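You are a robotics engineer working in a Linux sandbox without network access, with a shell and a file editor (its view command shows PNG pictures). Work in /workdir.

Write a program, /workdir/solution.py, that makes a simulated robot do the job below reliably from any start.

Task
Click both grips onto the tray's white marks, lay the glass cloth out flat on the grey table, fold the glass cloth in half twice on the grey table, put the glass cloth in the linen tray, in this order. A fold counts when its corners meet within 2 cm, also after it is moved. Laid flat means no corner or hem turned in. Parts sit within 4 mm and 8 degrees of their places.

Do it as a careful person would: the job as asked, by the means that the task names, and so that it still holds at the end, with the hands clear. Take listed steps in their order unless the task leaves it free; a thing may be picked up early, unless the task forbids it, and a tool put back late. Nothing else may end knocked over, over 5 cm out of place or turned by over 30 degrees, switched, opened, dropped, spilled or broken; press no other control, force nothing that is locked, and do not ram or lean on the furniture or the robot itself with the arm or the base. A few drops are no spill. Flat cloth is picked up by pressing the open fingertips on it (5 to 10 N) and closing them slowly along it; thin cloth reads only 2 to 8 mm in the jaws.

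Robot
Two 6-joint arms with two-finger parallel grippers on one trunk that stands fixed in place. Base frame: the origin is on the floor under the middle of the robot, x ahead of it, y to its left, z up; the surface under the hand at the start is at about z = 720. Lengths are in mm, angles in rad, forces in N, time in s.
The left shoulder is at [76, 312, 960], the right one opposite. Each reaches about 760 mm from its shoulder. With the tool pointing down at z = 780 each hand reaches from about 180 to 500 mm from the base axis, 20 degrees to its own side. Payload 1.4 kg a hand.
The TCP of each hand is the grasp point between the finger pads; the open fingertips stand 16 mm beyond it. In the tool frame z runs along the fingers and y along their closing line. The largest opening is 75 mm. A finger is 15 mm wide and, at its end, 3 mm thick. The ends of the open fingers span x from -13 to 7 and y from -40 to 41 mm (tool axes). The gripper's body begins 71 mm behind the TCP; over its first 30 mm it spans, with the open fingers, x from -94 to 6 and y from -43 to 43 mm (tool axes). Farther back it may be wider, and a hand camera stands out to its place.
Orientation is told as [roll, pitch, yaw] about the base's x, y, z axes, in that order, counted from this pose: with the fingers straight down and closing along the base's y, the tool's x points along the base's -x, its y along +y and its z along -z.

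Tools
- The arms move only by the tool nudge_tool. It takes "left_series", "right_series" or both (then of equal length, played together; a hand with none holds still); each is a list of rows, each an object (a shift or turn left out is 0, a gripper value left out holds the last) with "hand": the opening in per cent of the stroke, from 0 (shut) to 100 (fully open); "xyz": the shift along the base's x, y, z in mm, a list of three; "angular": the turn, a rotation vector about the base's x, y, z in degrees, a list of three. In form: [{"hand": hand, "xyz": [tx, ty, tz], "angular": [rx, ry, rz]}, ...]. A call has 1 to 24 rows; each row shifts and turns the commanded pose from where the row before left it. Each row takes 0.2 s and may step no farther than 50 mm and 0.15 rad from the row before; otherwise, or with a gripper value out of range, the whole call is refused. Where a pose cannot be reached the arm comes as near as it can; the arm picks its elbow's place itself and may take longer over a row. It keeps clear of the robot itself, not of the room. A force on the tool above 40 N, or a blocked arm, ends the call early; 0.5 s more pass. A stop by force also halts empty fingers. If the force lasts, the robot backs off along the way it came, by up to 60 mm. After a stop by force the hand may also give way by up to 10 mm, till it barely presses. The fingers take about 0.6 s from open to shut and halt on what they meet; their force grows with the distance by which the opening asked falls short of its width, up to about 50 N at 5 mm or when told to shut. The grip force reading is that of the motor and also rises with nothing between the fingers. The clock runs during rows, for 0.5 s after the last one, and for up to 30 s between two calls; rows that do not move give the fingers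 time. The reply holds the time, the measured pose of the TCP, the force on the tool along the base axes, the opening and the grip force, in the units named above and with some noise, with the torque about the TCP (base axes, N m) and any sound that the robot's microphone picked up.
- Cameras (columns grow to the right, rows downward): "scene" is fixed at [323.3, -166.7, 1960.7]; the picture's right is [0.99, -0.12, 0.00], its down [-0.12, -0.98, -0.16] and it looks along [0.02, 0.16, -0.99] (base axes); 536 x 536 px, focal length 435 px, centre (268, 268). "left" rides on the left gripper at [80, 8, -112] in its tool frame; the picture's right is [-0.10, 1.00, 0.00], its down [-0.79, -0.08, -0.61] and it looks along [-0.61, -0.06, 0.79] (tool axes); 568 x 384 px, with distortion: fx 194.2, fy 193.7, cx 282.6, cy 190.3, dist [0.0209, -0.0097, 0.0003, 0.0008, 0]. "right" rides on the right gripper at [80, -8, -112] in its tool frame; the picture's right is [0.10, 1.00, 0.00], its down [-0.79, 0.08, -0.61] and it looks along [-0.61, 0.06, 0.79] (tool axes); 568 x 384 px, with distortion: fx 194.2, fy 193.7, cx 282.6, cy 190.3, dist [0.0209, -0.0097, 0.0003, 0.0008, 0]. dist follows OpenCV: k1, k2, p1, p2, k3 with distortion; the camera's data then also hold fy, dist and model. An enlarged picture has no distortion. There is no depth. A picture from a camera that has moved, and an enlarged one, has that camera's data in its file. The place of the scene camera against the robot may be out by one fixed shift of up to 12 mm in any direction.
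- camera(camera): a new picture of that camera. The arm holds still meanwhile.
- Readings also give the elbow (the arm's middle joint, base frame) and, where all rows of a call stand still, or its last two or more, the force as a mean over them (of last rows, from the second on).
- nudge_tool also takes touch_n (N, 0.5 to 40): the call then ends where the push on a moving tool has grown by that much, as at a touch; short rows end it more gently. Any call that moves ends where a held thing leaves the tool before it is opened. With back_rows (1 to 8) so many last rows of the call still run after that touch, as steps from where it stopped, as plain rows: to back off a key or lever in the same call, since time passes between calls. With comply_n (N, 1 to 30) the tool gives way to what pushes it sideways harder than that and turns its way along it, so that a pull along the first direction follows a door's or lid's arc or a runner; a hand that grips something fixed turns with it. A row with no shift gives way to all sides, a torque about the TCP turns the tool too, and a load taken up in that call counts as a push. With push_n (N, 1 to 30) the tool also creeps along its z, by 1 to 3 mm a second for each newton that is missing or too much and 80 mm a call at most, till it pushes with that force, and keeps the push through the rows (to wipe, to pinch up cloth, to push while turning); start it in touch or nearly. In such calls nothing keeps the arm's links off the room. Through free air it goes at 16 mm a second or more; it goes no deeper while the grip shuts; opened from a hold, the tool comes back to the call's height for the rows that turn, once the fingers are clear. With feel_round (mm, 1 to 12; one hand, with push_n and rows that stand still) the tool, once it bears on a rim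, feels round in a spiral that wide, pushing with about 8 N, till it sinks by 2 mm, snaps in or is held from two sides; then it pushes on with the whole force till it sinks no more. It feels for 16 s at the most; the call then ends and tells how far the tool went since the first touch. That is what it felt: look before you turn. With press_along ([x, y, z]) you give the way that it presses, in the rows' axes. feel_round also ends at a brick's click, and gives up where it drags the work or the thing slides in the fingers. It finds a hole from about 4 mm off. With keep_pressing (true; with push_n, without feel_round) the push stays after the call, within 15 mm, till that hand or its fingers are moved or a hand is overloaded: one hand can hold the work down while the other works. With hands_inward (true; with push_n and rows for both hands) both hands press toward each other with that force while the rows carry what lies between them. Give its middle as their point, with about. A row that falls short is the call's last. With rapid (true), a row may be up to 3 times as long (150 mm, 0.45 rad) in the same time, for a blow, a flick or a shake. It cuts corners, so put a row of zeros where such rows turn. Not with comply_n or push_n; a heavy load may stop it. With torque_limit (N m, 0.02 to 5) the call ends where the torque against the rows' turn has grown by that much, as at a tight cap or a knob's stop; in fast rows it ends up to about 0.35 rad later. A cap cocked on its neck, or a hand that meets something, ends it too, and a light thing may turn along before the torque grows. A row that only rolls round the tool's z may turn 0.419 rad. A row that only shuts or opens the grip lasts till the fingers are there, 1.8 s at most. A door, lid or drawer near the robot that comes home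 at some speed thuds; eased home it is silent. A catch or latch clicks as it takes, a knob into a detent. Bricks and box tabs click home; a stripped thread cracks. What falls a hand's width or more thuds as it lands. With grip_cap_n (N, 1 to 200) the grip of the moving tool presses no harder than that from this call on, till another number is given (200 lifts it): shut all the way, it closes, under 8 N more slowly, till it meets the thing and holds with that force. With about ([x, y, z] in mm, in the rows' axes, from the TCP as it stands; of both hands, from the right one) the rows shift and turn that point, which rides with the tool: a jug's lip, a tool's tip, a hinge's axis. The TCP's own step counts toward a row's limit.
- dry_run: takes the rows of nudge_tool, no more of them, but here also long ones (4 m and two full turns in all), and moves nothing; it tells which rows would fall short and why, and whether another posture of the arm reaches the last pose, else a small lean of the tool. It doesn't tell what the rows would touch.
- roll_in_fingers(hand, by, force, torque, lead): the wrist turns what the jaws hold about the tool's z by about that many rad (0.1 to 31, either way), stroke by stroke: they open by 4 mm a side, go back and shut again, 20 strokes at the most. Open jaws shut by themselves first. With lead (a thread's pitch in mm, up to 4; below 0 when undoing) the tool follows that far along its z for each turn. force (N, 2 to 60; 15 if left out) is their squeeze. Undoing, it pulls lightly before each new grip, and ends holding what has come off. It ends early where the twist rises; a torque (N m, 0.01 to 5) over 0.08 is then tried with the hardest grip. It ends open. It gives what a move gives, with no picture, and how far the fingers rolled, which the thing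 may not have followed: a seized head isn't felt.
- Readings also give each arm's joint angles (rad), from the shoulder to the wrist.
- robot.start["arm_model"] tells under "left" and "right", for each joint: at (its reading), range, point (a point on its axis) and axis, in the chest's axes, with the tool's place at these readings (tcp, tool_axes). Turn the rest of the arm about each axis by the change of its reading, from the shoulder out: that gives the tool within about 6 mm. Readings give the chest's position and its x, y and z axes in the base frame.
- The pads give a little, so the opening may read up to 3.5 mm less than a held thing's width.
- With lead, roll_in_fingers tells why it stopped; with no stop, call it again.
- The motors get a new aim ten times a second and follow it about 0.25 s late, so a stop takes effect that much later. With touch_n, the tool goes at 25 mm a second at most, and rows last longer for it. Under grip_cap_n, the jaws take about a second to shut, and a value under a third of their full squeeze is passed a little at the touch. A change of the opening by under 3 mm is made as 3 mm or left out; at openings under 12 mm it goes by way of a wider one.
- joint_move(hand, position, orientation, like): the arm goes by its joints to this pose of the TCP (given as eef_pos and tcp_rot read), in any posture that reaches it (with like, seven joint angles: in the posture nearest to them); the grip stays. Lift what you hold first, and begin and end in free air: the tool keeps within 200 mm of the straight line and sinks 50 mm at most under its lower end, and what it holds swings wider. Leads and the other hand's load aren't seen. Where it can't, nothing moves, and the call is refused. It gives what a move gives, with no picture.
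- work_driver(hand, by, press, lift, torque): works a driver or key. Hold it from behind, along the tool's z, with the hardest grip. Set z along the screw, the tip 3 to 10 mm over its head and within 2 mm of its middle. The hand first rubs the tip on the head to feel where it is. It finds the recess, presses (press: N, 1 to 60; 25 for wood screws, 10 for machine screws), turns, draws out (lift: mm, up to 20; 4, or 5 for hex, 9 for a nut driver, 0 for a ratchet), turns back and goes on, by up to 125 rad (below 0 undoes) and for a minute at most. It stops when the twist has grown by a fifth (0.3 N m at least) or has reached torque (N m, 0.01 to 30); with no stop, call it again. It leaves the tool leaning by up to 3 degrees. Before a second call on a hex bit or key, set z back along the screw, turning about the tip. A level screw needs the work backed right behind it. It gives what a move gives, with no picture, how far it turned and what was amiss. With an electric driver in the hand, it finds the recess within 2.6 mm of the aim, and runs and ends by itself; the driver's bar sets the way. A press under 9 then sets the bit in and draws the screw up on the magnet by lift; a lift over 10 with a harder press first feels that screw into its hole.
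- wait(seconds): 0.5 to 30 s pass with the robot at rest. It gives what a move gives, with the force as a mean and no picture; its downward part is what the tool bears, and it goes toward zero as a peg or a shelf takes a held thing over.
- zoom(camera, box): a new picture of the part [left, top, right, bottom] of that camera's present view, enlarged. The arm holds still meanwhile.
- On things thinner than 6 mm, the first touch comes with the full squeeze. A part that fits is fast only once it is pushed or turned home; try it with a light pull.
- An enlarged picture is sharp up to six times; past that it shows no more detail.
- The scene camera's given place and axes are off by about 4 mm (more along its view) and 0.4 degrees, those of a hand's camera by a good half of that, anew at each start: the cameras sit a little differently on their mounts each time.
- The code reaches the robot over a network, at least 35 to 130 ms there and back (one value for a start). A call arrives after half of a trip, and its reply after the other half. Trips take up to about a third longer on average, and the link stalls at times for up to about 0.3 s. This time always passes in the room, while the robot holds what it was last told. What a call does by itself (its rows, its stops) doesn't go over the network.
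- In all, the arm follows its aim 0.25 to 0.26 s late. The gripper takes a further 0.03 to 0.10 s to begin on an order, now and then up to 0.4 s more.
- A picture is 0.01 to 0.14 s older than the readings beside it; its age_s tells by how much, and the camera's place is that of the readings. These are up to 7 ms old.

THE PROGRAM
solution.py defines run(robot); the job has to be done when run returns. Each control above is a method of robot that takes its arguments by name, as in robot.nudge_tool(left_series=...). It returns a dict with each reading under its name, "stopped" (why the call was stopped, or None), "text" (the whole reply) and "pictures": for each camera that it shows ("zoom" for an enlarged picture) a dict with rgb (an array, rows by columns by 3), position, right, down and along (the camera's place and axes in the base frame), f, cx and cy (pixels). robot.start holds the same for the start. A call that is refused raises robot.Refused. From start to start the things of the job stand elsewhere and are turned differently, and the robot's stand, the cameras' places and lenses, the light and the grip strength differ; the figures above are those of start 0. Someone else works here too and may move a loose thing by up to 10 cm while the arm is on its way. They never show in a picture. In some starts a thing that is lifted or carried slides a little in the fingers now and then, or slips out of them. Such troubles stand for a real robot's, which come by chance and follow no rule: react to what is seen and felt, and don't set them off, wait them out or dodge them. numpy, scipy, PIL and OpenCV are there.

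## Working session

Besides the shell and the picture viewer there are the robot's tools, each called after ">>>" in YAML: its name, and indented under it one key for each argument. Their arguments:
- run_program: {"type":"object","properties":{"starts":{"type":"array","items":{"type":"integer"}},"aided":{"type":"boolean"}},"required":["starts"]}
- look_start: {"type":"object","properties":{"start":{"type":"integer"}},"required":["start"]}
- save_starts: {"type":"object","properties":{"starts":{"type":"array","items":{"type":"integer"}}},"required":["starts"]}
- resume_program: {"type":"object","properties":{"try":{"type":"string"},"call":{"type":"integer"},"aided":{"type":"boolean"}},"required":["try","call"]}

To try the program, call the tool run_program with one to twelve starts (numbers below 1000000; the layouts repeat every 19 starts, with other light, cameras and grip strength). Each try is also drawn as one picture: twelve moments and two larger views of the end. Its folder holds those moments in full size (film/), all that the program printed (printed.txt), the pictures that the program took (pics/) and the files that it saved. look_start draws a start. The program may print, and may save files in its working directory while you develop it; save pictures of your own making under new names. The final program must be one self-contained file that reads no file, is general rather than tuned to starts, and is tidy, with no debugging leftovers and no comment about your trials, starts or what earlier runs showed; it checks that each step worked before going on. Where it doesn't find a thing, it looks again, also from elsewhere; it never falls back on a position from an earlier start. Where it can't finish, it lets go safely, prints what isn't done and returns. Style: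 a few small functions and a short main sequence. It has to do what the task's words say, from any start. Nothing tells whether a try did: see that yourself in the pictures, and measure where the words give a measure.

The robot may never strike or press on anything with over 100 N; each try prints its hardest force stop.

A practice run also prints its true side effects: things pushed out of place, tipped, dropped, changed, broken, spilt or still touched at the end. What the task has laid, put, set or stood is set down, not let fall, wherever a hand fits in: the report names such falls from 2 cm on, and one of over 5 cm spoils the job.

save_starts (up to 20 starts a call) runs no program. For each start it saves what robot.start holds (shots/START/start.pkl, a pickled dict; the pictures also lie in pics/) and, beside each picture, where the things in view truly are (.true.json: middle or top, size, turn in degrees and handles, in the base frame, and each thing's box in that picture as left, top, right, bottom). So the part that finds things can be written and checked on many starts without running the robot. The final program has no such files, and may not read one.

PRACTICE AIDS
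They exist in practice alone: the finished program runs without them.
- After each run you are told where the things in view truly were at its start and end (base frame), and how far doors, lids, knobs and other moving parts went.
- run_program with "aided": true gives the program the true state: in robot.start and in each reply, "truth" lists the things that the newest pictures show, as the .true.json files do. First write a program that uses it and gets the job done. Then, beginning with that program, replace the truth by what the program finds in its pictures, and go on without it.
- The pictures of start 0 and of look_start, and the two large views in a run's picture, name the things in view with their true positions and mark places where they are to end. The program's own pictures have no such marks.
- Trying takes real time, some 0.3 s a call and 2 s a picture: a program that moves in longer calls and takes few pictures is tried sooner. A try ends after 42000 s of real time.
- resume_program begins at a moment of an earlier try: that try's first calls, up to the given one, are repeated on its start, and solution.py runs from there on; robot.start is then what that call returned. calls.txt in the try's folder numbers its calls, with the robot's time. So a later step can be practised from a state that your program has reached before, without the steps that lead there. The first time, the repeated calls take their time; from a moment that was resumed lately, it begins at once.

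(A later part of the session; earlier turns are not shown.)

```bash
cd /workdir && cat src/5_cloth.py
```

```text
# ---------------------------------------------------------------- taking hold of the cloth

TOUCH = TABLE + TIP  # the TCP's height when the fingertips stand on the table
PINCH = 42.0  # the opening with which the pinch of a hem begins
MIDDLE_PINCH = 48.0  # and that of the middle line
INSET = (30.0, 9.0)  # from a corner to its pinch: along the long edge, and inward
NEAR_EDGE = 285.0  # where the spread cloth is to begin, clear of the trunk


def sight_tray(rig, tray):
    """Learn both arms' errors from the tray, in postures like those for the cloth."""
    for hand in HANDS:
        for across, z, degrees, lean in ((-190, 880, 40, 25), (-170, 830, 15, 30)):
            place = tray.point(-110, across, z)
            rig.travel({hand: holding(rig, hand, np.r_[max(place[0], 335), place[1:]], facing(degrees, lean))})
            rig.sight_fingers(hand)
            rig.locate(hand, tray.outline, yellowness)
        park(rig, [hand])


def leaning(rig, hand, place, degrees, leans=(20, 27, 34, 41, 47, 10, 0, -10, -20, -28)):
    """The tool at a place with the first lean that reaches it."""
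    for lean in leans:
        pose = Pose(place, facing(degrees, lean))
        if rig.reaches(hand, pose) and rig.reaches(hand, pose, 12 * UP) and rig.reaches(hand, raised(pose, 90)):
            return pose
    raise Trouble("a place on the cloth is out of reach")


def tilted(rot, way, degrees):
    """A tool's orientation with the wrist tipped along a level way."""
    return turn(np.radians(degrees) * np.cross(UP, way)) @ rot


def holding(rig, hand, place, rot, way=heading(180)):
    """The pose at a place, tilted along a way or leant as little as the reach needs."""
    for tilt, lean in sorted(product(range(-42, 46, 7), range(-25, 46, 5)), key=lambda change: 2 * change[0] ** 2 + change[1] ** 2):
        pose = Pose(place, tilted(rot, way, tilt) @ turn([0.0, -np.radians(lean), 0.0]))
        if rig.reaches(hand, pose):
            if tilt or lean: print("      holding", hand, place, tilt, lean)  # DEV
            return pose
    raise Trouble("a place for the cloth is out of reach")


def through(*stages):
    return {h: [stage[h] for stage in stages] for h in stages[0]}


def approach(rig, cloth, goals, opening):
    """Come over a cloth that lies level, and match the hands' pictures to it."""
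    rig.jaws(list(goals), opening)
    rig.travel({h: holding(rig, h, goal.pos + 120 * UP, goal.rot) for h, goal in goals.items()})
    for hand in goals:
        rig.locate(hand, cloth.outline, greenness)
    rig.move({h: raised(goal, 50) for h, goal in goals.items()})
    for hand in goals:
        rig.locate(hand, cloth.outline, greenness)


def bear_down(rig, goals, force, fingers=2):
    """Press the open fingertips down till they have found the table's height, and with two fingers its slope; gives the poses in which they rest."""
    rig.settle({h: raised(goal, 8) for h, goal in goals.items()})
    rig.move({h: raised(goal, 1) for h, goal in goals.items()}, step=8)
    for _ in range(4):
        with suppress(Trouble):
            rig.press(goals, force)
        misses = [rig.rests_at(h, goal, fingers) for h, goal in goals.items()]
        print("      felt", [(round(m[0], 1), round(np.degrees(m[1]), 2)) for m in misses], [rig.now[h + "_contact_force"][2] for h in goals], [rig.pose(h).pos - goal.pos for h, goal in goals.items()])  # DEV
        goals = {h: Pose(at(rig.pose(h).pos, goal.pos[2]), goal.rot) for h, goal in goals.items()}
        if all((fingers < 2 or abs(slope) < 0.008) and abs(height) < 2 for height, slope in misses):
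            break
    return goals


def pinch(rig, goals, force=10, fingers=2):
    """Press the open fingertips on the cloth, gather a pleat, take it with the weight off and lift it a little; gives the poses of the pinch."""
    goals = bear_down(rig, goals, 12, fingers)
    peek(rig, goals, "pressed")  # DEV
    narrow = max(max(rig.width(h) for h in goals) - 32, 13)
    for _ in range(6):
        with suppress(Trouble):  # a call may end as the cloth shifts under the fingers
            rig.press(goals, force)
            rig.jaws(list(goals), *np.arange(max(rig.width(h) for h in goals) - 7, narrow + 3, -7), narrow)
            break
    peek(rig, goals, "gathered")  # DEV
    with suppress(Trouble):
        rig.move({h: raised(goal, 1.5) for h, goal in goals.items()}, step=8)
    for _ in range(3):
        with suppress(Trouble):
            rig.jaws(list(goals), 0)
            break
    print("      shut", [rig.pose(h).pos - goal.pos for h, goal in goals.items()])  # DEV
    with suppress(Trouble):
        rig.move({h: raised(goal, 22) for h, goal in goals.items()}, step=15)
    peek(rig, goals, f"pinched {[rig.width(h) for h in goals]}")  # DEV
    return goals


def check_hold(rig, hands, layers=1):
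    if min(rig.width(h) for h in hands) < 1.8 * layers - 0.9:
        raise Trouble("the fingers do not hold the cloth")


def smooth_out(rig, goals, outward):
    """Set pinched hems down, and open the fingers on them so that the outer ones iron the pleats flat."""
    rig.settle({h: raised(goal, 8) for h, goal in goals.items()}, within=2, tries=2)
    rig.move({h: raised(goal, 1) for h, goal in goals.items()}, step=8)
    rig.press(goals, 5)
    openings = np.linspace(14, PINCH, 4)
    paths = {h: [Pose(goal.pos + opening / 2 * outward[h], goal.rot) for opening in openings] for h, goal in goals.items()}
    rig.move(paths, load=5 * UP, openings=openings)
    peek(rig, goals, "opened")  # DEV
    lift_off(rig, goals)


def set_down(rig):
    """Draw what the hands still hold of the cloth down onto the table, and let go of it."""
    poses = {h: rig.pose(h) for h in HANDS if 1 < rig.width(h) < 8 and rig.pose(h).pos[2] > TOUCH + 45}
    if poses:
        with suppress(Trouble):
            rig.move({h: holding(rig, h, at((LANE, pose.pos[1]), TOUCH + 20), facing(bearing(pose.rot[:, 1]) - 90, 10)) for h, pose in poses.items()}, step=20)
    let_go(rig, HANDS)


# ---------------------------------------------------------------- spreading

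def outward_of(corner):
    return side_of(corner.hand) * heading(corner.inward + 90)


def corner_pose(rig, hand, corner, inset=INSET):
    return leaning(rig, hand, at(corner.place - inset[0] * outward_of(corner) + inset[1] * heading(corner.inward), TOUCH), corner.inward)


def close_look(rig, hand, corner, within):
    """Find a corner again in the hand's picture."""
    view = rig.glance(hand)
    seen = find_corners(view, corner.place, within + 45, corner.inward + np.arange(-15, 16, 3), step=0.5 if within < 30 else 1.0, doubt=0.08)
    print("   near", hand, [(round(float(k.score), 2), (k.place - corner.place)[:2].round(1).tolist(), int(k.inward), k.hand, k.hemmed) for k in seen]); save("close", view.image)  # DEV
    seen = [other for other in seen if other[3:] == corner[3:] and norm(other.place - corner.place) < within]
    if not seen:
        raise Trouble("the corner is no longer there")
    return seen[0]


def take_corner(rig, hand, corner):
    """Pinch up the hem next to a corner, with the outer finger just on its edge."""
    rig.jaws([hand], 62)
    rig.travel({hand: raised(corner_pose(rig, hand, corner), 90)})
    for roll in (0.0, 1.0, -1.0, 0.0):
        rig.jaws([hand], 62)
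        rig.move({hand: raised(corner_pose(rig, hand, corner), 55)})
        corner = close_look(rig, hand, corner, 45)
        rig.settle({hand: raised(corner_pose(rig, hand, corner), 8)}, within=1.5)
        corner = close_look(rig, hand, corner, 15)
        rig.jaws([hand], PINCH)
        goal = corner_pose(rig, hand, corner, (28 + 4 * (hand == "right"), 9))
        goals = pinch(rig, {hand: Pose(goal.pos, tilted(goal.rot, outward_of(corner), roll))}, fingers=1 if roll else 2)
        if 1.2 < rig.width(hand) < 3.3:
            return goals[hand]
        if rig.width(hand) > 1.2:
            smooth_out(rig, goals, {hand: outward_of(corner)})
    raise Trouble("a corner would not be pinched")


def draw_out(rig, hand, corner, target):
    """Slide a corner to another place under the open fingertips, and turn it square to the robot."""
    rig.jaws([hand], 24)
    rig.travel({hand: raised(corner_pose(rig, hand, corner), 90)})
    rig.move({hand: raised(corner_pose(rig, hand, corner), 55)})
    bear_down(rig, {hand: corner_pose(rig, hand, close_look(rig, hand, corner, 45), (23, 13))}, 8)
    rig.move({hand: leaning(rig, hand, at(target, TOUCH), 0)}, step=12, load=7 * UP)
    peek(rig, [hand], "slid")  # DEV
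    lift_off(rig, [hand])
    park(rig, [hand])


def tighten(rig, stage, span, most):
    """Draw the hands apart till the cloth holds them back; gives the span that keeps it just taut."""
    for span in np.arange(span + 12, most, 12):
        rig.move(stage(span), step=10)
        reached = (rig.pose("left").pos - rig.pose("right").pos)[1]
        if span - reached > 14:
            break
    print("   span", span, round(reached, 1))  # DEV
    return reached + 5


def hang_and_lay(rig, corners, middle):
    """Lift the cloth by two corners till it hangs free, and draw it down over the table."""
    first = take_corner(rig, "right", corners["right"])
    rig.move({"right": Pose(first.pos - 20 * outward_of(corners["right"]) + 15 * UP, first.rot)}, step=15)
    take_corner(rig, "left", corners["left"])

    def both(x, height, lean, span, splay=0.0):
        rots = {h: tilted(facing(0, lean), heading(-90 * side_of(h)), splay) for h in HANDS}
        return {h: Pose(np.array([x, middle + side_of(h) * span / 2 - TIP * rot[1, 2], TOUCH + height]), rot) for h, rot in rots.items()}

    def furthest(xs, height, lean):
        return next(x for x in xs if all(rig.reaches(h, pose) for h, pose in both(x, height, lean, span).items()))

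    span = LONG - 2 * INSET[0] - PINCH - 20
    far, end = furthest(range(720, 400, -10), SHORT, 82) - 8, furthest(range(int(NEAR_EDGE), 400, 5), 0, 0) + INSET[1]
    rig.move(through(both(430, 170, 45, span - 15), both(540, SHORT, 68, span), both(far, SHORT, 82, span)), step=25)
    span = tighten(rig, lambda span: both(far, SHORT, 82, span), span, LONG - 20)
    peek(rig, [], f"hang {far} {end}")  # DEV
    rig.move(through(both(far, SHORT - 35, 80, span), both(end + 110, 100, 30, span, 12), both(end + 30, 28, 5, span, 25)), step=20)
    peek(rig, HANDS, "over")  # DEV
    rig.move(through(both(end + 2, 5, 0, span, 25), both(end + 2, 6, 0, span)), step=10)  # with the fingers splayed, the corners' tips land pointing outward
    peek(rig, HANDS, "down")  # DEV
    smooth_out(rig, both(end + 2, 0, 0, span), {h: side_of(h) * heading(90) for h in HANDS})
    park(rig)


def spread_further(rig, cloth, middle):
    """Take one step toward a flat cloth."""
    corners = near_pair(cloth)
    if not corners:
        raise Trouble("no two corners lie open")
    left = corners["left"]
    if norm(left.place - corners["right"].place) < 300:
        target = left.place + 130 * heading(left.inward + 135)
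        draw_out(rig, "right", left, (max(target[0], 350), target[1]))
    else:
        hang_and_lay(rig, corners, middle)


def flat_corner(rig, cloth, hand, ahead):
    """Where a corner of the spread cloth lies, if it lies open; a hand looks for one that the scene camera does not show."""
    place, inward = cloth.point(ahead, side_of(hand)), cloth.line + 90 + 90 * ahead

    def shown(view):
        seen = find_corners(view, place, 80, inward + np.arange(-15, 16, 5), step=1.0)
        print("   shows", [(round(float(k.score), 2), (k.place - place)[:2].round(1).tolist(), int(k.inward), k.hand, k.hemmed) for k in seen])  # DEV
        return [corner.place for corner in seen if corner.score > 0.72 and norm(corner.place - place) < 40][:1]

    if found := shown(cloth.view):
        return found
    rig.travel({hand: holding(rig, hand, at(cloth.point(0.3 * ahead, side_of(hand)), TOUCH + 90), facing(cloth.line - 90 * side_of(hand), 10))})
    view = rig.locate(hand, cloth.outline, greenness)
    park(rig, [hand])
    return shown(view)


def lies_flat(rig, cloth):
    """Whether all four corners lie open, with edges of full length between them."""
    if not cloth.measures(FLAT, 16):
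        return False
    ring = [place for corner in (("left", -1), ("right", -1), ("right", 1), ("left", 1)) for place in flat_corner(rig, cloth, *corner)]
    if len(ring) == 4: print("   sides", norm(ring - np.roll(ring, -1, 0), axis=1))  # DEV
    return len(ring) == 4 and (norm(ring - np.roll(ring, -1, 0), axis=1) > np.array([LONG, SHORT] * 2) - 22).all()


# ---------------------------------------------------------------- folding

def end_near(rig, guess, degrees):
    """The middle of the cloth's end that lies near a place, looking along the cloth toward it."""
    points = grid(at(guess, CLOTH_LEVEL), (50, 110), degrees)
    green = rig.look(guess, 120).sample(points, greenness) > 0
    across = green[:10].mean(0) > 0.8
    if across.sum() < 40:
        raise Trouble("the cloth's end is not in sight")
    last = len(green) - 1 - green[::-1, across].argmax(0)
    print("      end", last[::14] - 50)  # DEV
    return points[int(np.median(last)), 110]


def end_of(rig, cloth, hand):
    return end_near(rig, cloth.point(0, side_of(hand)), cloth.line + 90 * side_of(hand))


def stripe_border(view, place, line, reach=20, level=CLOTH_LEVEL - 1):
    """The point near a place where, going along a bearing, the green gives way to a stripe."""
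    points = grid(at(place, level), (reach, 6), line, 0.25)
    green = (view.sample(points, greenness) > 0).mean(1) > 0.5
    ends = np.nonzero(green[:-1] & ~green[1:])[0]
    if not len(ends):
        raise Trouble("a stripe is not in sight")
    return points[ends[0], 24]


def lopsidedness(rig, hand, line):
    """How much more cloth lies beyond a pinch of the middle line than before it."""
    view, place = rig.glance(hand), rig.pose(hand).pos
    far, near = (stripe_border(view, place + 55 * heading(way), way, 35) for way in (line, line + 180))
    print("      lopsided", hand, round((far - place) @ heading(line), 1), round((near - place) @ heading(line), 1))  # DEV
    return (far + near - 2 * place) @ heading(line) - STRIPE


def take_middle(rig, hand, goal, line):
    """Pinch up the long middle line at one of its ends."""
    level = goal.rot
    for roll in (0.0, -1.0, 1.0, -2.0):
        rig.jaws([hand], MIDDLE_PINCH)
        rig.settle({hand: raised(goal, 9)})
        goal = Pose(at(stripe_border(rig.glance(hand), goal.pos, line), TOUCH), tilted(level, heading(line), roll))
        held = pinch(rig, {hand: goal}, force=14, fingers=1)
        if 1.2 < rig.width(hand) < 3.3 and abs(lopsidedness(rig, hand, line)) < 10:
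            return held[hand]
        print("   RETRY middle", hand, rig.width(hand))  # DEV
        smooth_out(rig, held, {hand: np.zeros(3)})
    raise Trouble("the cloth's middle would not be pinched")


def first_fold(rig, cloth, middle):
    """Lift the long middle line till both halves hang together, and draw them down away from the robot."""
    ends, line = {h: end_of(rig, cloth, h) for h in HANDS}, cloth.line
    goals = {h: leaning(rig, h, at(ends[h] - 14 * side_of(h) * heading(line + 90), TOUCH), line - 90 * side_of(h), (10, 0, 20)) for h in HANDS}
    approach(rig, cloth, goals, MIDDLE_PINCH)
    goals = {h: take_middle(rig, h, goal, line) for h, goal in goals.items()}
    span, end = norm(goals["left"].pos - goals["right"].pos) + 12, 500

    def both(x, height):
        hanging = height > 100  # both ends are swept back and the left one lands first, or its corner would be run over
        places = {h: np.array([x, middle + side_of(h) * span / 2, TOUCH + height - 7 * side_of(h) * hanging]) for h in HANDS}
        return {h: holding(rig, h, places[h], facing(side_of(h) * (20 * hanging - 90), 10)) for h in HANDS}

    rig.move(through(both(460, 185), both(end - 238, 175)), step=20)
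    check_hold(rig, HANDS)
    peek(rig, HANDS, "hang")  # DEV
    rig.move(through(*(both(end - short, height) for short, height in ((232, 166), (155, 138)))), step=15)
    peek(rig, HANDS, "touch")  # DEV
    rig.move(through(*(both(end - short, height) for short, height in ((105, 108), (58, 62), (14, 18), (0, 9)))), step=15)
    rig.move(through(*(both(end + opening / 2, 8) for opening in (16, 32, 48))), openings=(16, 32, 48))
    rig.move(through(both(end + 24, 9), both(end + 22, 55)), step=15)
    park(rig)


def askew(rig, line):
    """How far the half that the right hand is laying down lies too far ahead, judged by its stripe and that of the lower half."""
    view, place, way, behind = rig.glance("right"), rig.pose("right").pos, heading(line + 90), np.arange(-130, -54, 15)
    lower = stripe_border(view, place + 20 * way, line, 40) @ heading(line)
    upper = [stripe_border(view, place + back * way, line, 40, TABLE + 5) @ heading(line) for back in behind]
    print("      top stripe", np.array(upper) - lower, "hand", round(place @ heading(line) - lower, 1)); save("peek", view.image)  # DEV
    return np.polyval(np.polyfit(behind, upper, 1), 20) - lower + 9


def second_fold(rig, cloth, tray):
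    """Sweep up both layers of the strip's right end and roll it over onto the left one, till the fold lies at the middle."""
    line, start = cloth.line, at(end_of(rig, cloth, "right"), TOUCH)
    way, across = heading(line + 90), heading(line)

    def over(forward, height, tilt=0.0):
        return {"right": holding(rig, "right", start + forward * way + height * UP, tilted(facing(line, 15), -way, tilt), -way)}

    def stripe_at(forward):
        return stripe_border(rig.glance("right"), start + forward * way, line, 35) @ across

    approach(rig, cloth, over(15.5, 1, 2.4), 52)
    rig.settle(over(15.5, 9, 2.4))
    held = stripe_at(22) + 9  # the pinch draws the corners in a little
    held -= pinch(rig, over(15.5, 1, 2.4))["right"].pos @ across
    check_hold(rig, ["right"], layers=2)
    far = end_of(rig, cloth, "left")
    lower = stripe_border(rig.look(far, 120), far - 20 * way, line, 35) @ across
    rig.move(through(over(70, 70), over(160, 140), over(LONG / 2, 175)), step=20)
    start = at(far - LONG * way, TOUCH)
    start += (lower - held - start @ across) * across
    rig.move(through(over(LONG - 150, 125), over(LONG - 100, 80)), step=15)
    rig.calibration.loosen("right")
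    with suppress(Trouble):
        rig.locate("right", tray.outline, yellowness)
    forward = LONG - 76
    for _ in range(5):
        with suppress(Trouble):
            seen = stripe_at(LONG - 20)
            print("   lower", round(seen - lower, 1), "held", round(held, 1))  # DEV
            lower = seen if abs(seen - lower) < 16 else lower
        start += (lower - held - start @ across) * across
        rig.settle(over(forward, 57), within=2, tries=2)
        excess = 0.4 * (LONG - 60 - forward)
        with suppress(Trouble):
            excess = (far - end_near(rig, far - LONG / 2 * way, line - 90)) @ way - LONG / 2 + 1.5
        print("   at", round(forward - LONG), "excess", round(excess, 1))  # DEV
        if excess < 4:
            break
        forward += np.clip(1.4 * excess, 6, 25)
    for tries_left in (2, 1, 0):
        rig.settle(over(forward + 17, 15), within=2, tries=1)
        miss = 0.0
        with suppress(Trouble):
            miss = np.clip(askew(rig, line), -16, 16)
        print("   askew", round(miss, 1))  # DEV
        if abs(miss) < 4 or not tries_left:
            break
        rig.move(over(forward - 30, 92), step=15)
        start -= 0.8 * miss * across
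        rig.move(over(forward - 30, 92))
        rig.settle(over(forward, 57), within=2, tries=2)
    rig.jaws(["right"], 14, 34, 34)
    rig.move(through(over(forward + 23, 32), over(forward + 23, 70)), step=10)
    park(rig, ["right"])


def rolled_back(cloth):
    """How far from the packet's loose end the edges of its top layers show."""
    points = grid(cloth.point(0, 1) - 60 * heading(cloth.line + 90), (60, 66), cloth.line - 90)
    steep = np.abs(ndimage.gaussian_filter(np.log(cloth.view.sample(points, lightness) + 10), (1, 2), order=(1, 0))) > 0.022
    green = ndimage.binary_erosion((cloth.view.sample(points, greenness) > 0)[[15, -1]].all(0), iterations=4, border_value=1)
    return np.percentile(np.r_[0, (steep * np.arange(len(steep))[:, None]).max(0)[green]], 75)


def spreader(pin, way, opening, roll):
    """The left tool with one finger at a pin and the other one further along a way, lifted by a roll."""
    return {"left": Pose(pin.pos + opening / 2 * (way + np.radians(roll) * UP), tilted(pin.rot, -way, roll))}


def pin_down(rig, cloth, back, aside, opening, roll):
    """Stand the left fingers on the packet, the rear one at a distance from the loose end; gives that finger's pose."""
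    way, end = heading(cloth.line + 90), end_of(rig, cloth, "left")
    pin = leaning(rig, "left", at(end - back * way + aside * heading(cloth.line), TOUCH + 4), cloth.line, (15, 20, 27, 10))
    goals = spreader(pin, way, opening, roll)
    approach(rig, cloth, goals, opening)
    return Pose(at(bear_down(rig, goals, 8, 1 if roll else 2)["left"].pos - opening / 2 * way, pin.pos[2]), pin.rot)


def stroke(rig, cloth, pin, stages, force):
    """Move the free finger through stages of opening and roll while the other one stays on its pin."""
    with suppress(Trouble):
        rig.move(through(*(spreader(pin, heading(cloth.line + 90), *stage) for stage in stages)), load=force * UP, openings=[stage[0] for stage in stages])


def lift_off(rig, hands):
    rig.move({h: [raised(rig.pose(h), height) for height in (0, 45)] for h in hands}, step=12)


def unroll(rig, cloth):
    """Pin the packet behind its rolled hem with one finger, and push the roll open with the other."""
    pin = pin_down(rig, cloth, rolled_back(cloth) + 26, -25, 13, 3)
    peek(rig, ["left"], "pinned")  # DEV
    stroke(rig, cloth, pin, [(opening, 3) for opening in np.linspace(13, STROKE, 9)], 7)
    peek(rig, ["left"], "stroked")  # DEV
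    lift_off(rig, ["left"])
    park(rig, ["left"])


def uncurl(rig, cloth):
    """Pin the packet with one finger, stroke its curled corners down with the other, and bend them the other way."""
    pin = pin_down(rig, cloth, 75, -55, 26, 0)
    stroke(rig, cloth, pin, ((26, 3), (33, 4.5), (40, 5), (48, 4), (55, 3.5), (62, 3)), 6)
    stroke(rig, cloth, pin, [(opening, 0) for opening in (62, 62, 55, 48, 41, 34)], 11)
    peek(rig, ["left"], "gathered")  # DEV
    stroke(rig, cloth, pin, [(opening, 0) for opening in (42, 50, 58)], 7)
    lift_off(rig, ["left"])
    peek(rig, ["left"], "up")  # DEV
    park(rig, ["left"])


# ---------------------------------------------------------------- putting it away

LANE = 345.0  # the x along which the packet is pushed past the tray
OVERHANG = 30.0  # how far the packet's loose end juts over the table's edge to be taken


def slide_to_edge(rig, cloth, edge):
    """Push the packet under the fingertips past the tray, till its loose end juts over the table's left edge."""
    line, way = cloth.line, heading(cloth.line + 90)
    loose, closed = (end_of(rig, cloth, hand) for hand in HANDS)
    start = holding(rig, "left", at(loose - 75 * way, TOUCH + 4), facing(line - 30, 10))
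    approach(rig, cloth, {"left": start}, 20)
    rig.settle({"left": raised(start, 8)}, within=2, tries=2)
    rig.move({"left": raised(start, 1)}, step=8)
    rig.press({"left": start}, 6)
    fold, trim = edge + OVERHANG - LONG / 2, rig.trim["left"].copy()
    last = fold + (rig.pose("left").pos - closed) @ way
    path = [holding(rig, "left", at((LANE, start.pos[1] + share * (last - start.pos[1])), TOUCH + 4), facing(-30, 10)) for share in (0.1, 0.5, 1)]
    rig.move({"left": path}, step=15, load=6 * UP)
    for _ in range(4):
        miss = at(path[-1].pos - rig.pose("left").pos, 0)
        print("   miss", miss)  # DEV
        with suppress(Trouble):
            miss[1] = np.clip(fold - end_near(rig, (LANE, fold), -90)[1], miss[1] - 15, miss[1] + 15)
        print("   seen", miss)  # DEV
        if -4 < miss[1] < 2.5:
            break
        rig.trim["left"][:3] += 0.8 * miss
        rig.move({"left": path[-1]}, step=8, load=6 * UP)
    rig.trim["left"], stop = trim, rig.pose("left")
    peek(rig, ["left"], "slid")  # DEV
    rig.press({"left": stop}, 6)  # the pull has to be off before the weight is, or the top layers would be drawn on
    rig.move({"left": [raised(stop, height) for height in (0, 45)]}, step=12)
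    park(rig, ["left"])


def take_packet(rig, tray, place):
    """Bring one finger up under the end that juts out at a place on the table's edge, and shut the other on all four layers."""
    def jaw(out, height, opening=STROKE):
        return {"left": Pose(place + out * heading(90) + height * UP - TIP * rot[:, 2] - (opening / 2 + 1.5) * rot[:, 1], rot)}

    for lean in (10, 15, 20, 25, 30, 5, 0):
        rot = tilted(facing(15, lean), heading(105), 50)
        if all(rig.reaches("left", jaw(*stage)["left"]) for stage in ((50, 90), (50, -38), (10, -38))):
            break
    else:
        raise Trouble("the table's edge is out of reach")
    print("   lean", lean)  # DEV
    rig.jaws(["left"], STROKE)
    rig.travel(jaw(50, 90))
    with suppress(Trouble):
        rig.locate("left", tray.outline, yellowness)
    rig.move(jaw(50, -5))
    rig.settle(jaw(45, -33), within=2, tries=2)
    rig.settle(jaw(11, -33), within=1.5)
    peek(rig, ["left"], "under")  # DEV
    rig.move(through(jaw(7, -22), jaw(8, -12), jaw(9, 3)), step=8)
    peek(rig, ["left"], "up")  # DEV
    with suppress(Trouble):
        rig.move(through(*(jaw(8, 3, opening) for opening in (55, 35, 14))), openings=(55, 35, 14))
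    rig.jaws(["left"], 0)
    peek(rig, ["left"], f"shut {rig.width('left')}")  # DEV
    if not 2.8 < rig.width("left") < 6.5:
        rig.jaws(["left"], 35)
        rig.move(through(jaw(45, 3, 35), jaw(50, 50, 35)), step=12)
        raise Trouble("the fingers do not hold all four layers")


def lay_in_tray(rig, tray):
    """Let the packet hang from its level loose end, and draw it down into the tray away from the robot."""
    start, hem = rig.pose("left").pos, heading(0) @ rig.pose("left").rot
    lean, last = np.degrees(np.arctan2(hem[2], -hem[0])), 85

    def carried(place, degrees, tilt=-8):  # with the wrist tipped back, the corners cannot fold under
        ahead = heading(degrees + 90)
        return holding(rig, "left", place, tilted(facing(degrees, lean), ahead, tilt), ahead)

    def over(along, height):
        return carried(tray.point(along, 14, FLOOR + TIP + height), tray.yaw - 90)

    rig.move({"left": [carried(start + (0, -18, 14), 0, 20), carried(start + (0, -36, 25), 0)]}, step=15)
    rig.move({"left": [carried(start + (0, -90, 110), 0), carried(at(start + (0, -160, 0), TOUCH + 200), 0),
                       carried(at(start + (0, -180, 0), TOUCH + 295), -30), over(-130, 295), over(-146, 245)]}, step=20)
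    peek(rig, ["left"], "hang")  # DEV
    check_hold(rig, ["left"], layers=2)
    rig.move({"left": [over(-105, 218), over(-52, 185), over(last - 55, 90), over(last - 12, 40), over(last, 18)]}, step=14)
    peek(rig, ["left"], "low")  # DEV
    rig.move({"left": [over(last + opening / 2, 18) for opening in (14, 26)]}, openings=(14, 26))
    rig.move({"left": [over(last + 35, 18), over(last + 38, 45), over(last + 30, 90)]}, step=15)
    park(rig)
```

```bash
cd /workdir && cat src/2_vision.py src/4_see.py src/0_dev.py; cat strip.py b.sh
```

```text
# ---------------------------------------------------------------- pictures

class View:
    """A picture, freed of distortion and colour cast, with its camera."""

    def __init__(self, picture):
        self.centre = np.array(picture["position"], float)
        self.axes = np.array([picture["right"], picture["down"], picture["along"]], float).T
        self.focal = np.array([picture["f"], picture.get("fy", picture["f"])])
        self.middle = np.array([picture["cx"], picture["cy"]]) - 0.5
        rgb = picture["rgb"]
        if "dist" in picture:
            lens = np.array([[self.focal[0], 0, self.middle[0]], [0, self.focal[1], self.middle[1]], [0, 0, 1]])
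            rgb = cv2.undistort(rgb, lens, np.array(picture["dist"], float))
        image = cv2.GaussianBlur(rgb.astype(np.float32), (0, 0), 0.7)
        some = image.reshape(-1, 3)[::5]
        grey = some[(np.ptp(some, axis=1) < 0.22 * some.max(1)) & (some.max(1) > 70)]
        cast = np.median(grey / grey.mean(1, keepdims=True), axis=0) if len(grey) > 200 else np.ones(3)
        self.image = (image / cast).astype(np.float32)
        self.scored = {None: self.image}

    def moved(self, pivot, change):
        """The same picture with its camera shifted, and turned about a pivot."""
        view, spin = copy.copy(self), turn(change[3:])
        view.centre, view.axes = pivot + change[:3] + spin @ (self.centre - pivot), spin @ self.axes
        return view

    def pixels(self, points):
        local = (np.asarray(points, float) - self.centre) @ self.axes
        return local[..., :2] / np.maximum(local[..., 2:], 1.0) * self.focal + self.middle

    def sample(self, points, score=None):
        """The picture's colours, or a score of them, at a two-dimensional array of points."""
        where = self.pixels(points).astype(np.float32)
        if score not in self.scored:
            self.scored[score] = score(self.image)
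        return cv2.remap(self.scored[score], where[..., 0], where[..., 1], cv2.INTER_LINEAR)


def grid(centre, half, degrees=0.0, step=1.0):
    """Level points round a centre, out to half[0] along a bearing and half[1] across it."""
    along, across = (np.arange(-reach, reach + step / 2, step) for reach in np.broadcast_to(half, 2))
    return centre + along[:, None, None] * heading(degrees) + across[None, :, None] * heading(degrees + 90)


def greenness(image):
    return (image[..., 1] - image[..., 0]) / (image[..., 1] + image[..., 0] + 20) - 0.09


def lightness(image):
    return image.mean(-1)


def saturation(image):
    return (image[..., 1] - image[..., 2]) / (image[..., 1] + image[..., 2] + 20)


def yellow_hue(image):
    red, green, blue = np.moveaxis(image, -1, 0)
    return np.minimum(saturation(image) - 0.07, (0.4 * (green - blue) - np.abs(red - 1.08 * green)) / (green + 20))


def tray_colour(image):
    colours = image[yellow_hue(image) > 0]
    if len(colours) < 500:
        raise Trouble("the tray is not in sight")
    return np.median(colours[colours[:, 1] > 0.75 * np.percentile(colours[:, 1], 95)], axis=0)


def yellowness(image):
    _, green, blue = tray_colour(image)
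    return np.minimum(2 * yellow_hue(image), 0.4 * ((image[..., 1] - image[..., 2]) / (green - blue) - 0.4))


def darkness(image):
    return np.minimum(0.58 - image[..., 1] / tray_colour(image)[1], 0.32 - saturation(image))


def brownness(image):
    red, green, blue = np.moveaxis(image, -1, 0)
    return np.minimum((red - blue) / (red + blue + 20) - 0.07, np.minimum(red - green - 0.45 * (green - blue), 10) / 100)


def biggest(mask):
    labels, count = ndimage.label(mask)
    return labels == 1 + np.argmax(np.bincount(labels.ravel())[1:]) if count else mask


def cluster(mask, reach):
    """The biggest group of a mask's patches that come within twice a reach of each other."""
    return biggest(ndimage.binary_dilation(mask, iterations=reach)) & mask


def rectangle_round(points):
    """The middle, the sides (long one first) and the bearing of the smallest rectangle round level points."""
    centre, size, angle = cv2.minAreaRect(points[:, :2].astype(np.float32))
    return np.array(centre), np.sort(size)[::-1], wrap(angle + 90 * (size[0] < size[1]), 180)


def borders(score):
    """Where a score changes sign: places as (column, row), and unit normals that point uphill."""
    inside = score > 0
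    rows, cols = np.nonzero(inside & ~ndimage.binary_erosion(inside, border_value=1))
    slopes = np.gradient(cv2.GaussianBlur(np.tanh(12 * score), (0, 0), 1.5))
    normals = np.c_[slopes[1][rows, cols], slopes[0][rows, cols]]
    normals /= norm(normals, axis=1, keepdims=True) + 1e-9
    return np.c_[cols, rows] - 0.45 * normals, normals


def clear_of_fingers(view, pose, width, places):
    """Which places of a hand's picture are neither at its margin nor at the gripper."""
    tip = view.pixels(pose.pos + TIP * pose.rot[:, 2])
    across, below = (places - tip).T
    inside = (places > 5).all(1) & (places < np.array(view.image.shape[1::-1]) - 6).all(1)
    return inside & ((below < -8) | (np.abs(across) > 0.72 * width + 20 + 1.05 * below))


def drawn(view, points, tangents):
    """An anticlockwise outline as a view shows it: places and inward normals."""
    places = view.pixels(points)
    along = view.pixels(points + tangents) - places
    return places, np.c_[along[:, 1], -along[:, 0]] / (norm(along, axis=1, keepdims=True) + 1e-9)


def align(places, normals, draw, prior):
    """Fit draw(change) -> (places, normals) to seen borders: the change, its covariance, the number that fit."""
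    root = np.linalg.cholesky(prior)
    guess = np.zeros(len(root))
    for gate in (40, 28, 20, 14, 10, 7, 5, 4, 3, 2.5, 2, 2):
        model, front = draw(root @ guess)
        weight = 2.0 * gate + 4
        far, near = cKDTree(np.c_[model, weight * front]).query(np.c_[places, weight * normals])
        miss = ((places - model[near]) * front[near]).sum(1)
        trust = (far < 1.5 * gate + 4) / (1 + (2.5 * miss / gate) ** 2) ** 2 / (1.0 + gate) ** 2
        slopes = np.array([((draw(root @ guess + 0.01 * way)[0] - model)[near] * front[near]).sum(1) * 100 for way in root.T])
        certainty = (slopes * trust) @ slopes.T + np.eye(len(root))
        guess += np.linalg.solve(certainty, (slopes * trust) @ miss - guess)
    return root @ guess, root @ np.linalg.solve(certainty, root.T), int(((np.abs(miss) < 1.5) & (far < 7)).sum())



# ---------------------------------------------------------------- seeing the cloth

CLOTH_LEVEL = TABLE + 2
LONG, SHORT = 492.0, 338.0
STRIPE = 14.0  # white stripes run along the long side, the first one on its very edge
FLAT, STRIP, PACKET = (497.0, 323.0), (497.0, 158.0), (252.0, 158.0)  # what the green measures after none, one and two folds

Corner = namedtuple("Corner", "score place inward hand hemmed")
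Corner.__doc__ = "A corner that lies open. Looking inward along its short edge, it is on the side of that hand."


def side_of(hand):
    return 1 if hand == "left" else -1


def left_edge(rig, tray):
    """The y at which the floor shows beside the table, left of the tray."""
    points = grid(tray.point(50, 170, TABLE), (180, 130))
    floor = ndimage.binary_opening(rig.look(points[180, 130], 180).sample(points, brownness) > 0, iterations=3)
    floor = cluster(floor, 5) & (np.abs(tray.local(points)) > Tray.HALF + 6).any(-1)
    if floor.any(1).sum() < 60:
        raise Trouble("the table's edge is not in sight")
    return np.percentile(points[0, floor[floor.any(1)].argmax(1), 1], 20)


def box_means(image, step):
    """A function that gives, for each cell, the mean over a box at given distances (mm) from it."""
    pad = int(100 / step)
    sums = cv2.integral(np.pad(image.astype(np.float32), pad, mode="edge"))

    def mean(rows, cols):
        (top, bottom), (left, right) = (sorted(round(mm / step) + pad for mm in span) for span in (rows, cols))
        part = lambda row, col: sums[row:row + image.shape[0], col:col + image.shape[1]]
        return (part(bottom, right) - part(top, right) - part(bottom, left) + part(top, left)) / ((bottom - top) * (right - left))

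    return mean


def find_corners(view, centre, half, bearings, step=2.0, doubt=1.0):
    """Corners of the cloth: a square green patch with bare table beyond it. A hem that does not show costs at most a doubt."""
    found = []
    for inward in bearings:
        points = grid(at(centre, CLOTH_LEVEL), half, inward, step)
        green, light = box_means(view.sample(points, greenness) > 0, step), box_means(view.sample(points, lightness) + 1, step)
        for hand in HANDS:
            way = -side_of(hand) * np.array([1, 1])
            square = (green((0, 12), way * (0, 44)) + green((0, 16), way * (0, 10)) - 1 - green((-10, 0), way * (0, 44))
                      - 2 * green((-26, -10), way * (-10, 44)) - green((-10, 16), way * (-10, 0)))
            bare = np.maximum(light((-26, -18), way * (2, 42)), light((-12, -2), way * (-12, -4)))
            hem = light((-10, -4), way * (2, 42)) / bare - 1
            stripe = green((20, 58), way * (2, 30)) - green((72, 82), way * (2, 30))
            contrast = np.minimum(0.09, 255 / bare - 1.11)  # a hem cannot outshine a table that is itself white in the picture
            for hemmed, score in ((True, square - np.clip(5 * (contrast - hem), 0, doubt)), (False, square - (1 - stripe) / 2 - 5 * np.maximum(hem - 0.05, 0))):
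                for cell in np.argwhere((score > 0.6) & (score == ndimage.maximum_filter(score, 9))):
                    place = points[tuple(cell)] - step / 2 * (heading(inward) + heading(inward + 90)) - hemmed * STRIPE * heading(inward)
                    found.append(Corner(score[tuple(cell)], place, wrap(inward), hand, hemmed))
    best = []
    for corner in sorted(found, key=lambda corner: -corner.score):
        if all(norm(corner.place - other.place) > 30 for other in best):
            best.append(corner)
    return best


class Cloth:
    """The cloth as the scene camera shows it, with the middle, the sides and the bearing of a rectangle round its green."""

    def __init__(self, rig):
        points = grid(at((480, -20), CLOTH_LEVEL), (330, 600), step=3)
        green = cluster(ndimage.binary_opening(rig.look(points[110, 200], 600).sample(points, greenness) > 0), 5)
        if green.sum() < 500:
            raise Trouble("the cloth is not in sight")
        low, high = points[green].min(0), points[green].max(0)
        middle, half = (low + high) / 2, (high - low)[:2] / 2 + 45
        self.view, self.points = rig.look(middle, half.max()), grid(middle, half)
        self.green = self.view.sample(self.points, greenness)
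        centre, self.size, line = rectangle_round(self.points[cluster(ndimage.binary_opening(self.green > 0, iterations=2), 14)])
        self.centre, self.line = at(centre, CLOTH_LEVEL), wrap(line - 90, 180)
        save("cloth", self.view.sample(self.points)[::-1, ::-1]); true_corners(rig)  # DEV

    def measures(self, size, within):
        return np.abs(self.size - size).max() < within

    def point(self, ahead, left):
        """A point of the rectangle, told from -1 to 1 across it and along it."""
        return self.centre + ahead * self.size[1] / 2 * heading(self.line) + left * self.size[0] / 2 * heading(self.line + 90)

    def outline(self, view):
        """The borders of the green, for a cloth that lies level."""
        places, normals = borders(self.green)
        points = self.points[0, 0] + np.c_[places[:, ::-1], np.zeros(len(places))]
        return points, np.c_[normals[:, 0], -normals[:, 1], np.zeros(len(places))]

    def corners(self, bearings):
        found = find_corners(self.view, self.centre, norm(self.size) / 2 + 50, bearings)
        print("   corners", [(round(float(k.score), 2), k.place[:2].astype(int).tolist(), int(k.inward), k.hand, k.hemmed) for k in found])  # DEV
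        return found


def near_pair(cloth):
    """The corners of the white hem for both hands, where the cloth lies beyond that hem."""
    hemmed = [corner for corner in cloth.corners(range(-48, 49, 6)) if corner.hemmed]
    for first, second in product(hemmed, hemmed):
        if first.score > 0.75 and first.hand != second.hand and (first.place - second.place)[1] * side_of(first.hand) > 150:
            return {first.hand: first, second.hand: second}

# DEV-BEGIN
import pickle, time, builtins
LOG = open("log.txt", "a", buffering=1) if __name__ != "__main__" else None
def print(*a, **k):
    builtins.print(*a, **k, file=LOG)
def notes(reply):
    extra = [l for l in reply["text"].split("\n") if not l.startswith(("t:", "left_", "right_", "chest", "left joints allow", "right joints allow", "stops so far", "hardest press"))]
    if extra: print("   note:", reply["t"], [e[:150] for e in extra])

COUNT = [0]
def save(name, image):
    COUNT[0] += 1
    cv2.imwrite(f"d{COUNT[0]:03d}_{name}.png", np.clip(image[:, :, ::-1], 0, 255).astype(np.uint8))

def show_fit(rig, hand, view, points, change, after, fitted, seen, before):
    e = rig.error(hand, rig.joints(hand)); sd = np.sqrt(np.diag(after))
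    print(f"   locate#{COUNT[0] + 1}", hand, "chg", change[:3], np.degrees(change[3:]), "err", e[:3], np.degrees(e[3:]), "sd", sd[:3], np.degrees(sd[3:]), "fit", fitted, "/", seen, "chi", round(change @ np.linalg.solve(before, change), 1))
    im = view.image.copy()
    for q in view.pixels(points)[::3]:
        if 0 <= q[0] < im.shape[1] - 1 and 0 <= q[1] < im.shape[0] - 1: im[int(q[1] + 0.5), int(q[0] + 0.5)] = (255, 0, 0)
    save("loc_" + hand, im)

def show(rig, tag, hands=HANDS):
    for h in hands:
        print(f"{tag} t={rig.now['t']} {h}", rig.pose(h).pos, "lag", rig.read(h).pos - rig.aim[h].pos, np.degrees(turn_between(rig.aim[h].rot, rig.read(h).rot)), "F", np.array(rig.now[h + "_contact_force"]), "w", rig.width(h))

def true_things(rig, name):
    return [x for x in (getattr(rig, "truth", None) or []) if x["name"] == name]

def true_corners(rig):
    for t in true_things(rig, "glass cloth"):
        c = np.array(t["own_corners"])
        print("   TRUE cloth", c.astype(int).tolist(), t["lies_open"], t["top_z"], "01,12,23,30,02,13:", np.array([norm(c[i] - c[j]) for i, j in ((0, 1), (1, 2), (2, 3), (3, 0), (0, 2), (1, 3))]), {k: v for k, v in t.items() if k not in ("name", "centre", "corners", "own_corners", "top_z", "lies_open")})
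        return c

def dump(rig):
    print("STATE", rig.now["t"], repr(dict(state=np.r_[rig.calibration.state, rig.mount["left"], rig.mount["right"]].round(5).tolist())))

def true_grips(rig, tag=""):
    trays = [t for t in true_things(rig, "linen tray") if "centre" in t]
    for g in true_things(rig, "tray grip"):
        if trays and (not tag or g["centre"][2] > 740):
            t = trays[0]; d = np.array(g["centre"]) - t["centre"]
            print("   TRUE grip", tag, "in tray", np.array([d @ heading(t["yaw"] + 90), d @ heading(t["yaw"] + 180)]), g["foot_top_z"], "yaw", wrap(g["yaw"] - t["yaw"], 180), "tilt", g["tilt"], "tray", t["centre"][:2], t["yaw"] + 90)
# DEV-END

# DEV-BEGIN
def restore(rig, state):
    rig.calibration.state = np.array(state[:15]); rig.calibration.spread *= 0.15
    if len(state) > 15: rig.mount = {"left": np.array(state[15:18]), "right": np.array(state[18:21])}
S17 = [-3e-05, -0.00263, 0.00853, -0.06736, -0.00308, 0.07092, -0.0169, 0.00509, -0.02083, -0.02843, 0.01307, 0.01047, -3.3957, -8.29311, -0.1647]
# DEV-END
# DEV-BEGIN
BOX = [150, 60, 420, 240]
def peek(rig, hands, tag=""):
    for h in hands:
        save("peek", rig.robot.zoom(camera=h, box=BOX)["pictures"]["zoom"]["rgb"])
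    if not hands: save("peek", rig.look((450, -100), 420).image)
    for h in list(hands) + ["left"]:
        rig.glance(h); c = true_things(rig, "glass cloth")
        if c: break
    c = np.array(c[0]["own_corners"]) if c else np.zeros((4, 3))
    print("   peek", tag, [rig.pose(h).pos.round().astype(int).tolist() for h in hands], "c0", c[0].astype(int), "0-3", (c[0] - c[3]).astype(int), "1-2", (c[1] - c[2]).astype(int), "0-1", (c[0] - c[1]).astype(int), "3-2", (c[3] - c[2]).astype(int))
# DEV-END
# DEV-BEGIN
def var(rig, bit):
    if not hasattr(rig, "bits"):
        rig.bits = int(abs(rig.scene.centre[0]) * 10) % 4; print("   BITS", rig.bits & 1, rig.bits >> 1)
    return rig.bits >> bit & 1
# DEV-END
#!/usr/bin/env python3
# builds the final solution.py from src/, without the DEV lines
import re, py_compile
text = "".join(open(f"/workdir/src/{n}.py").read() for n in ("1_core", "2_vision", "3_tray", "4_see", "5_cloth", "6_main"))
text = "".join(l for l in text.splitlines(True) if not l.rstrip().endswith("# DEV"))
text = re.sub(r"\n{4,}", "\n\n\n", text)
open("/workdir/solution.py", "w").write(text)
py_compile.compile("/workdir/solution.py", doraise=True)
print("stripped", len(text.splitlines()))
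#!/bin/bash
./mk.sh src/1_core.py src/0_dev.py src/2_vision.py src/3_tray.py src/4_see.py src/5_cloth.py "$@"
```

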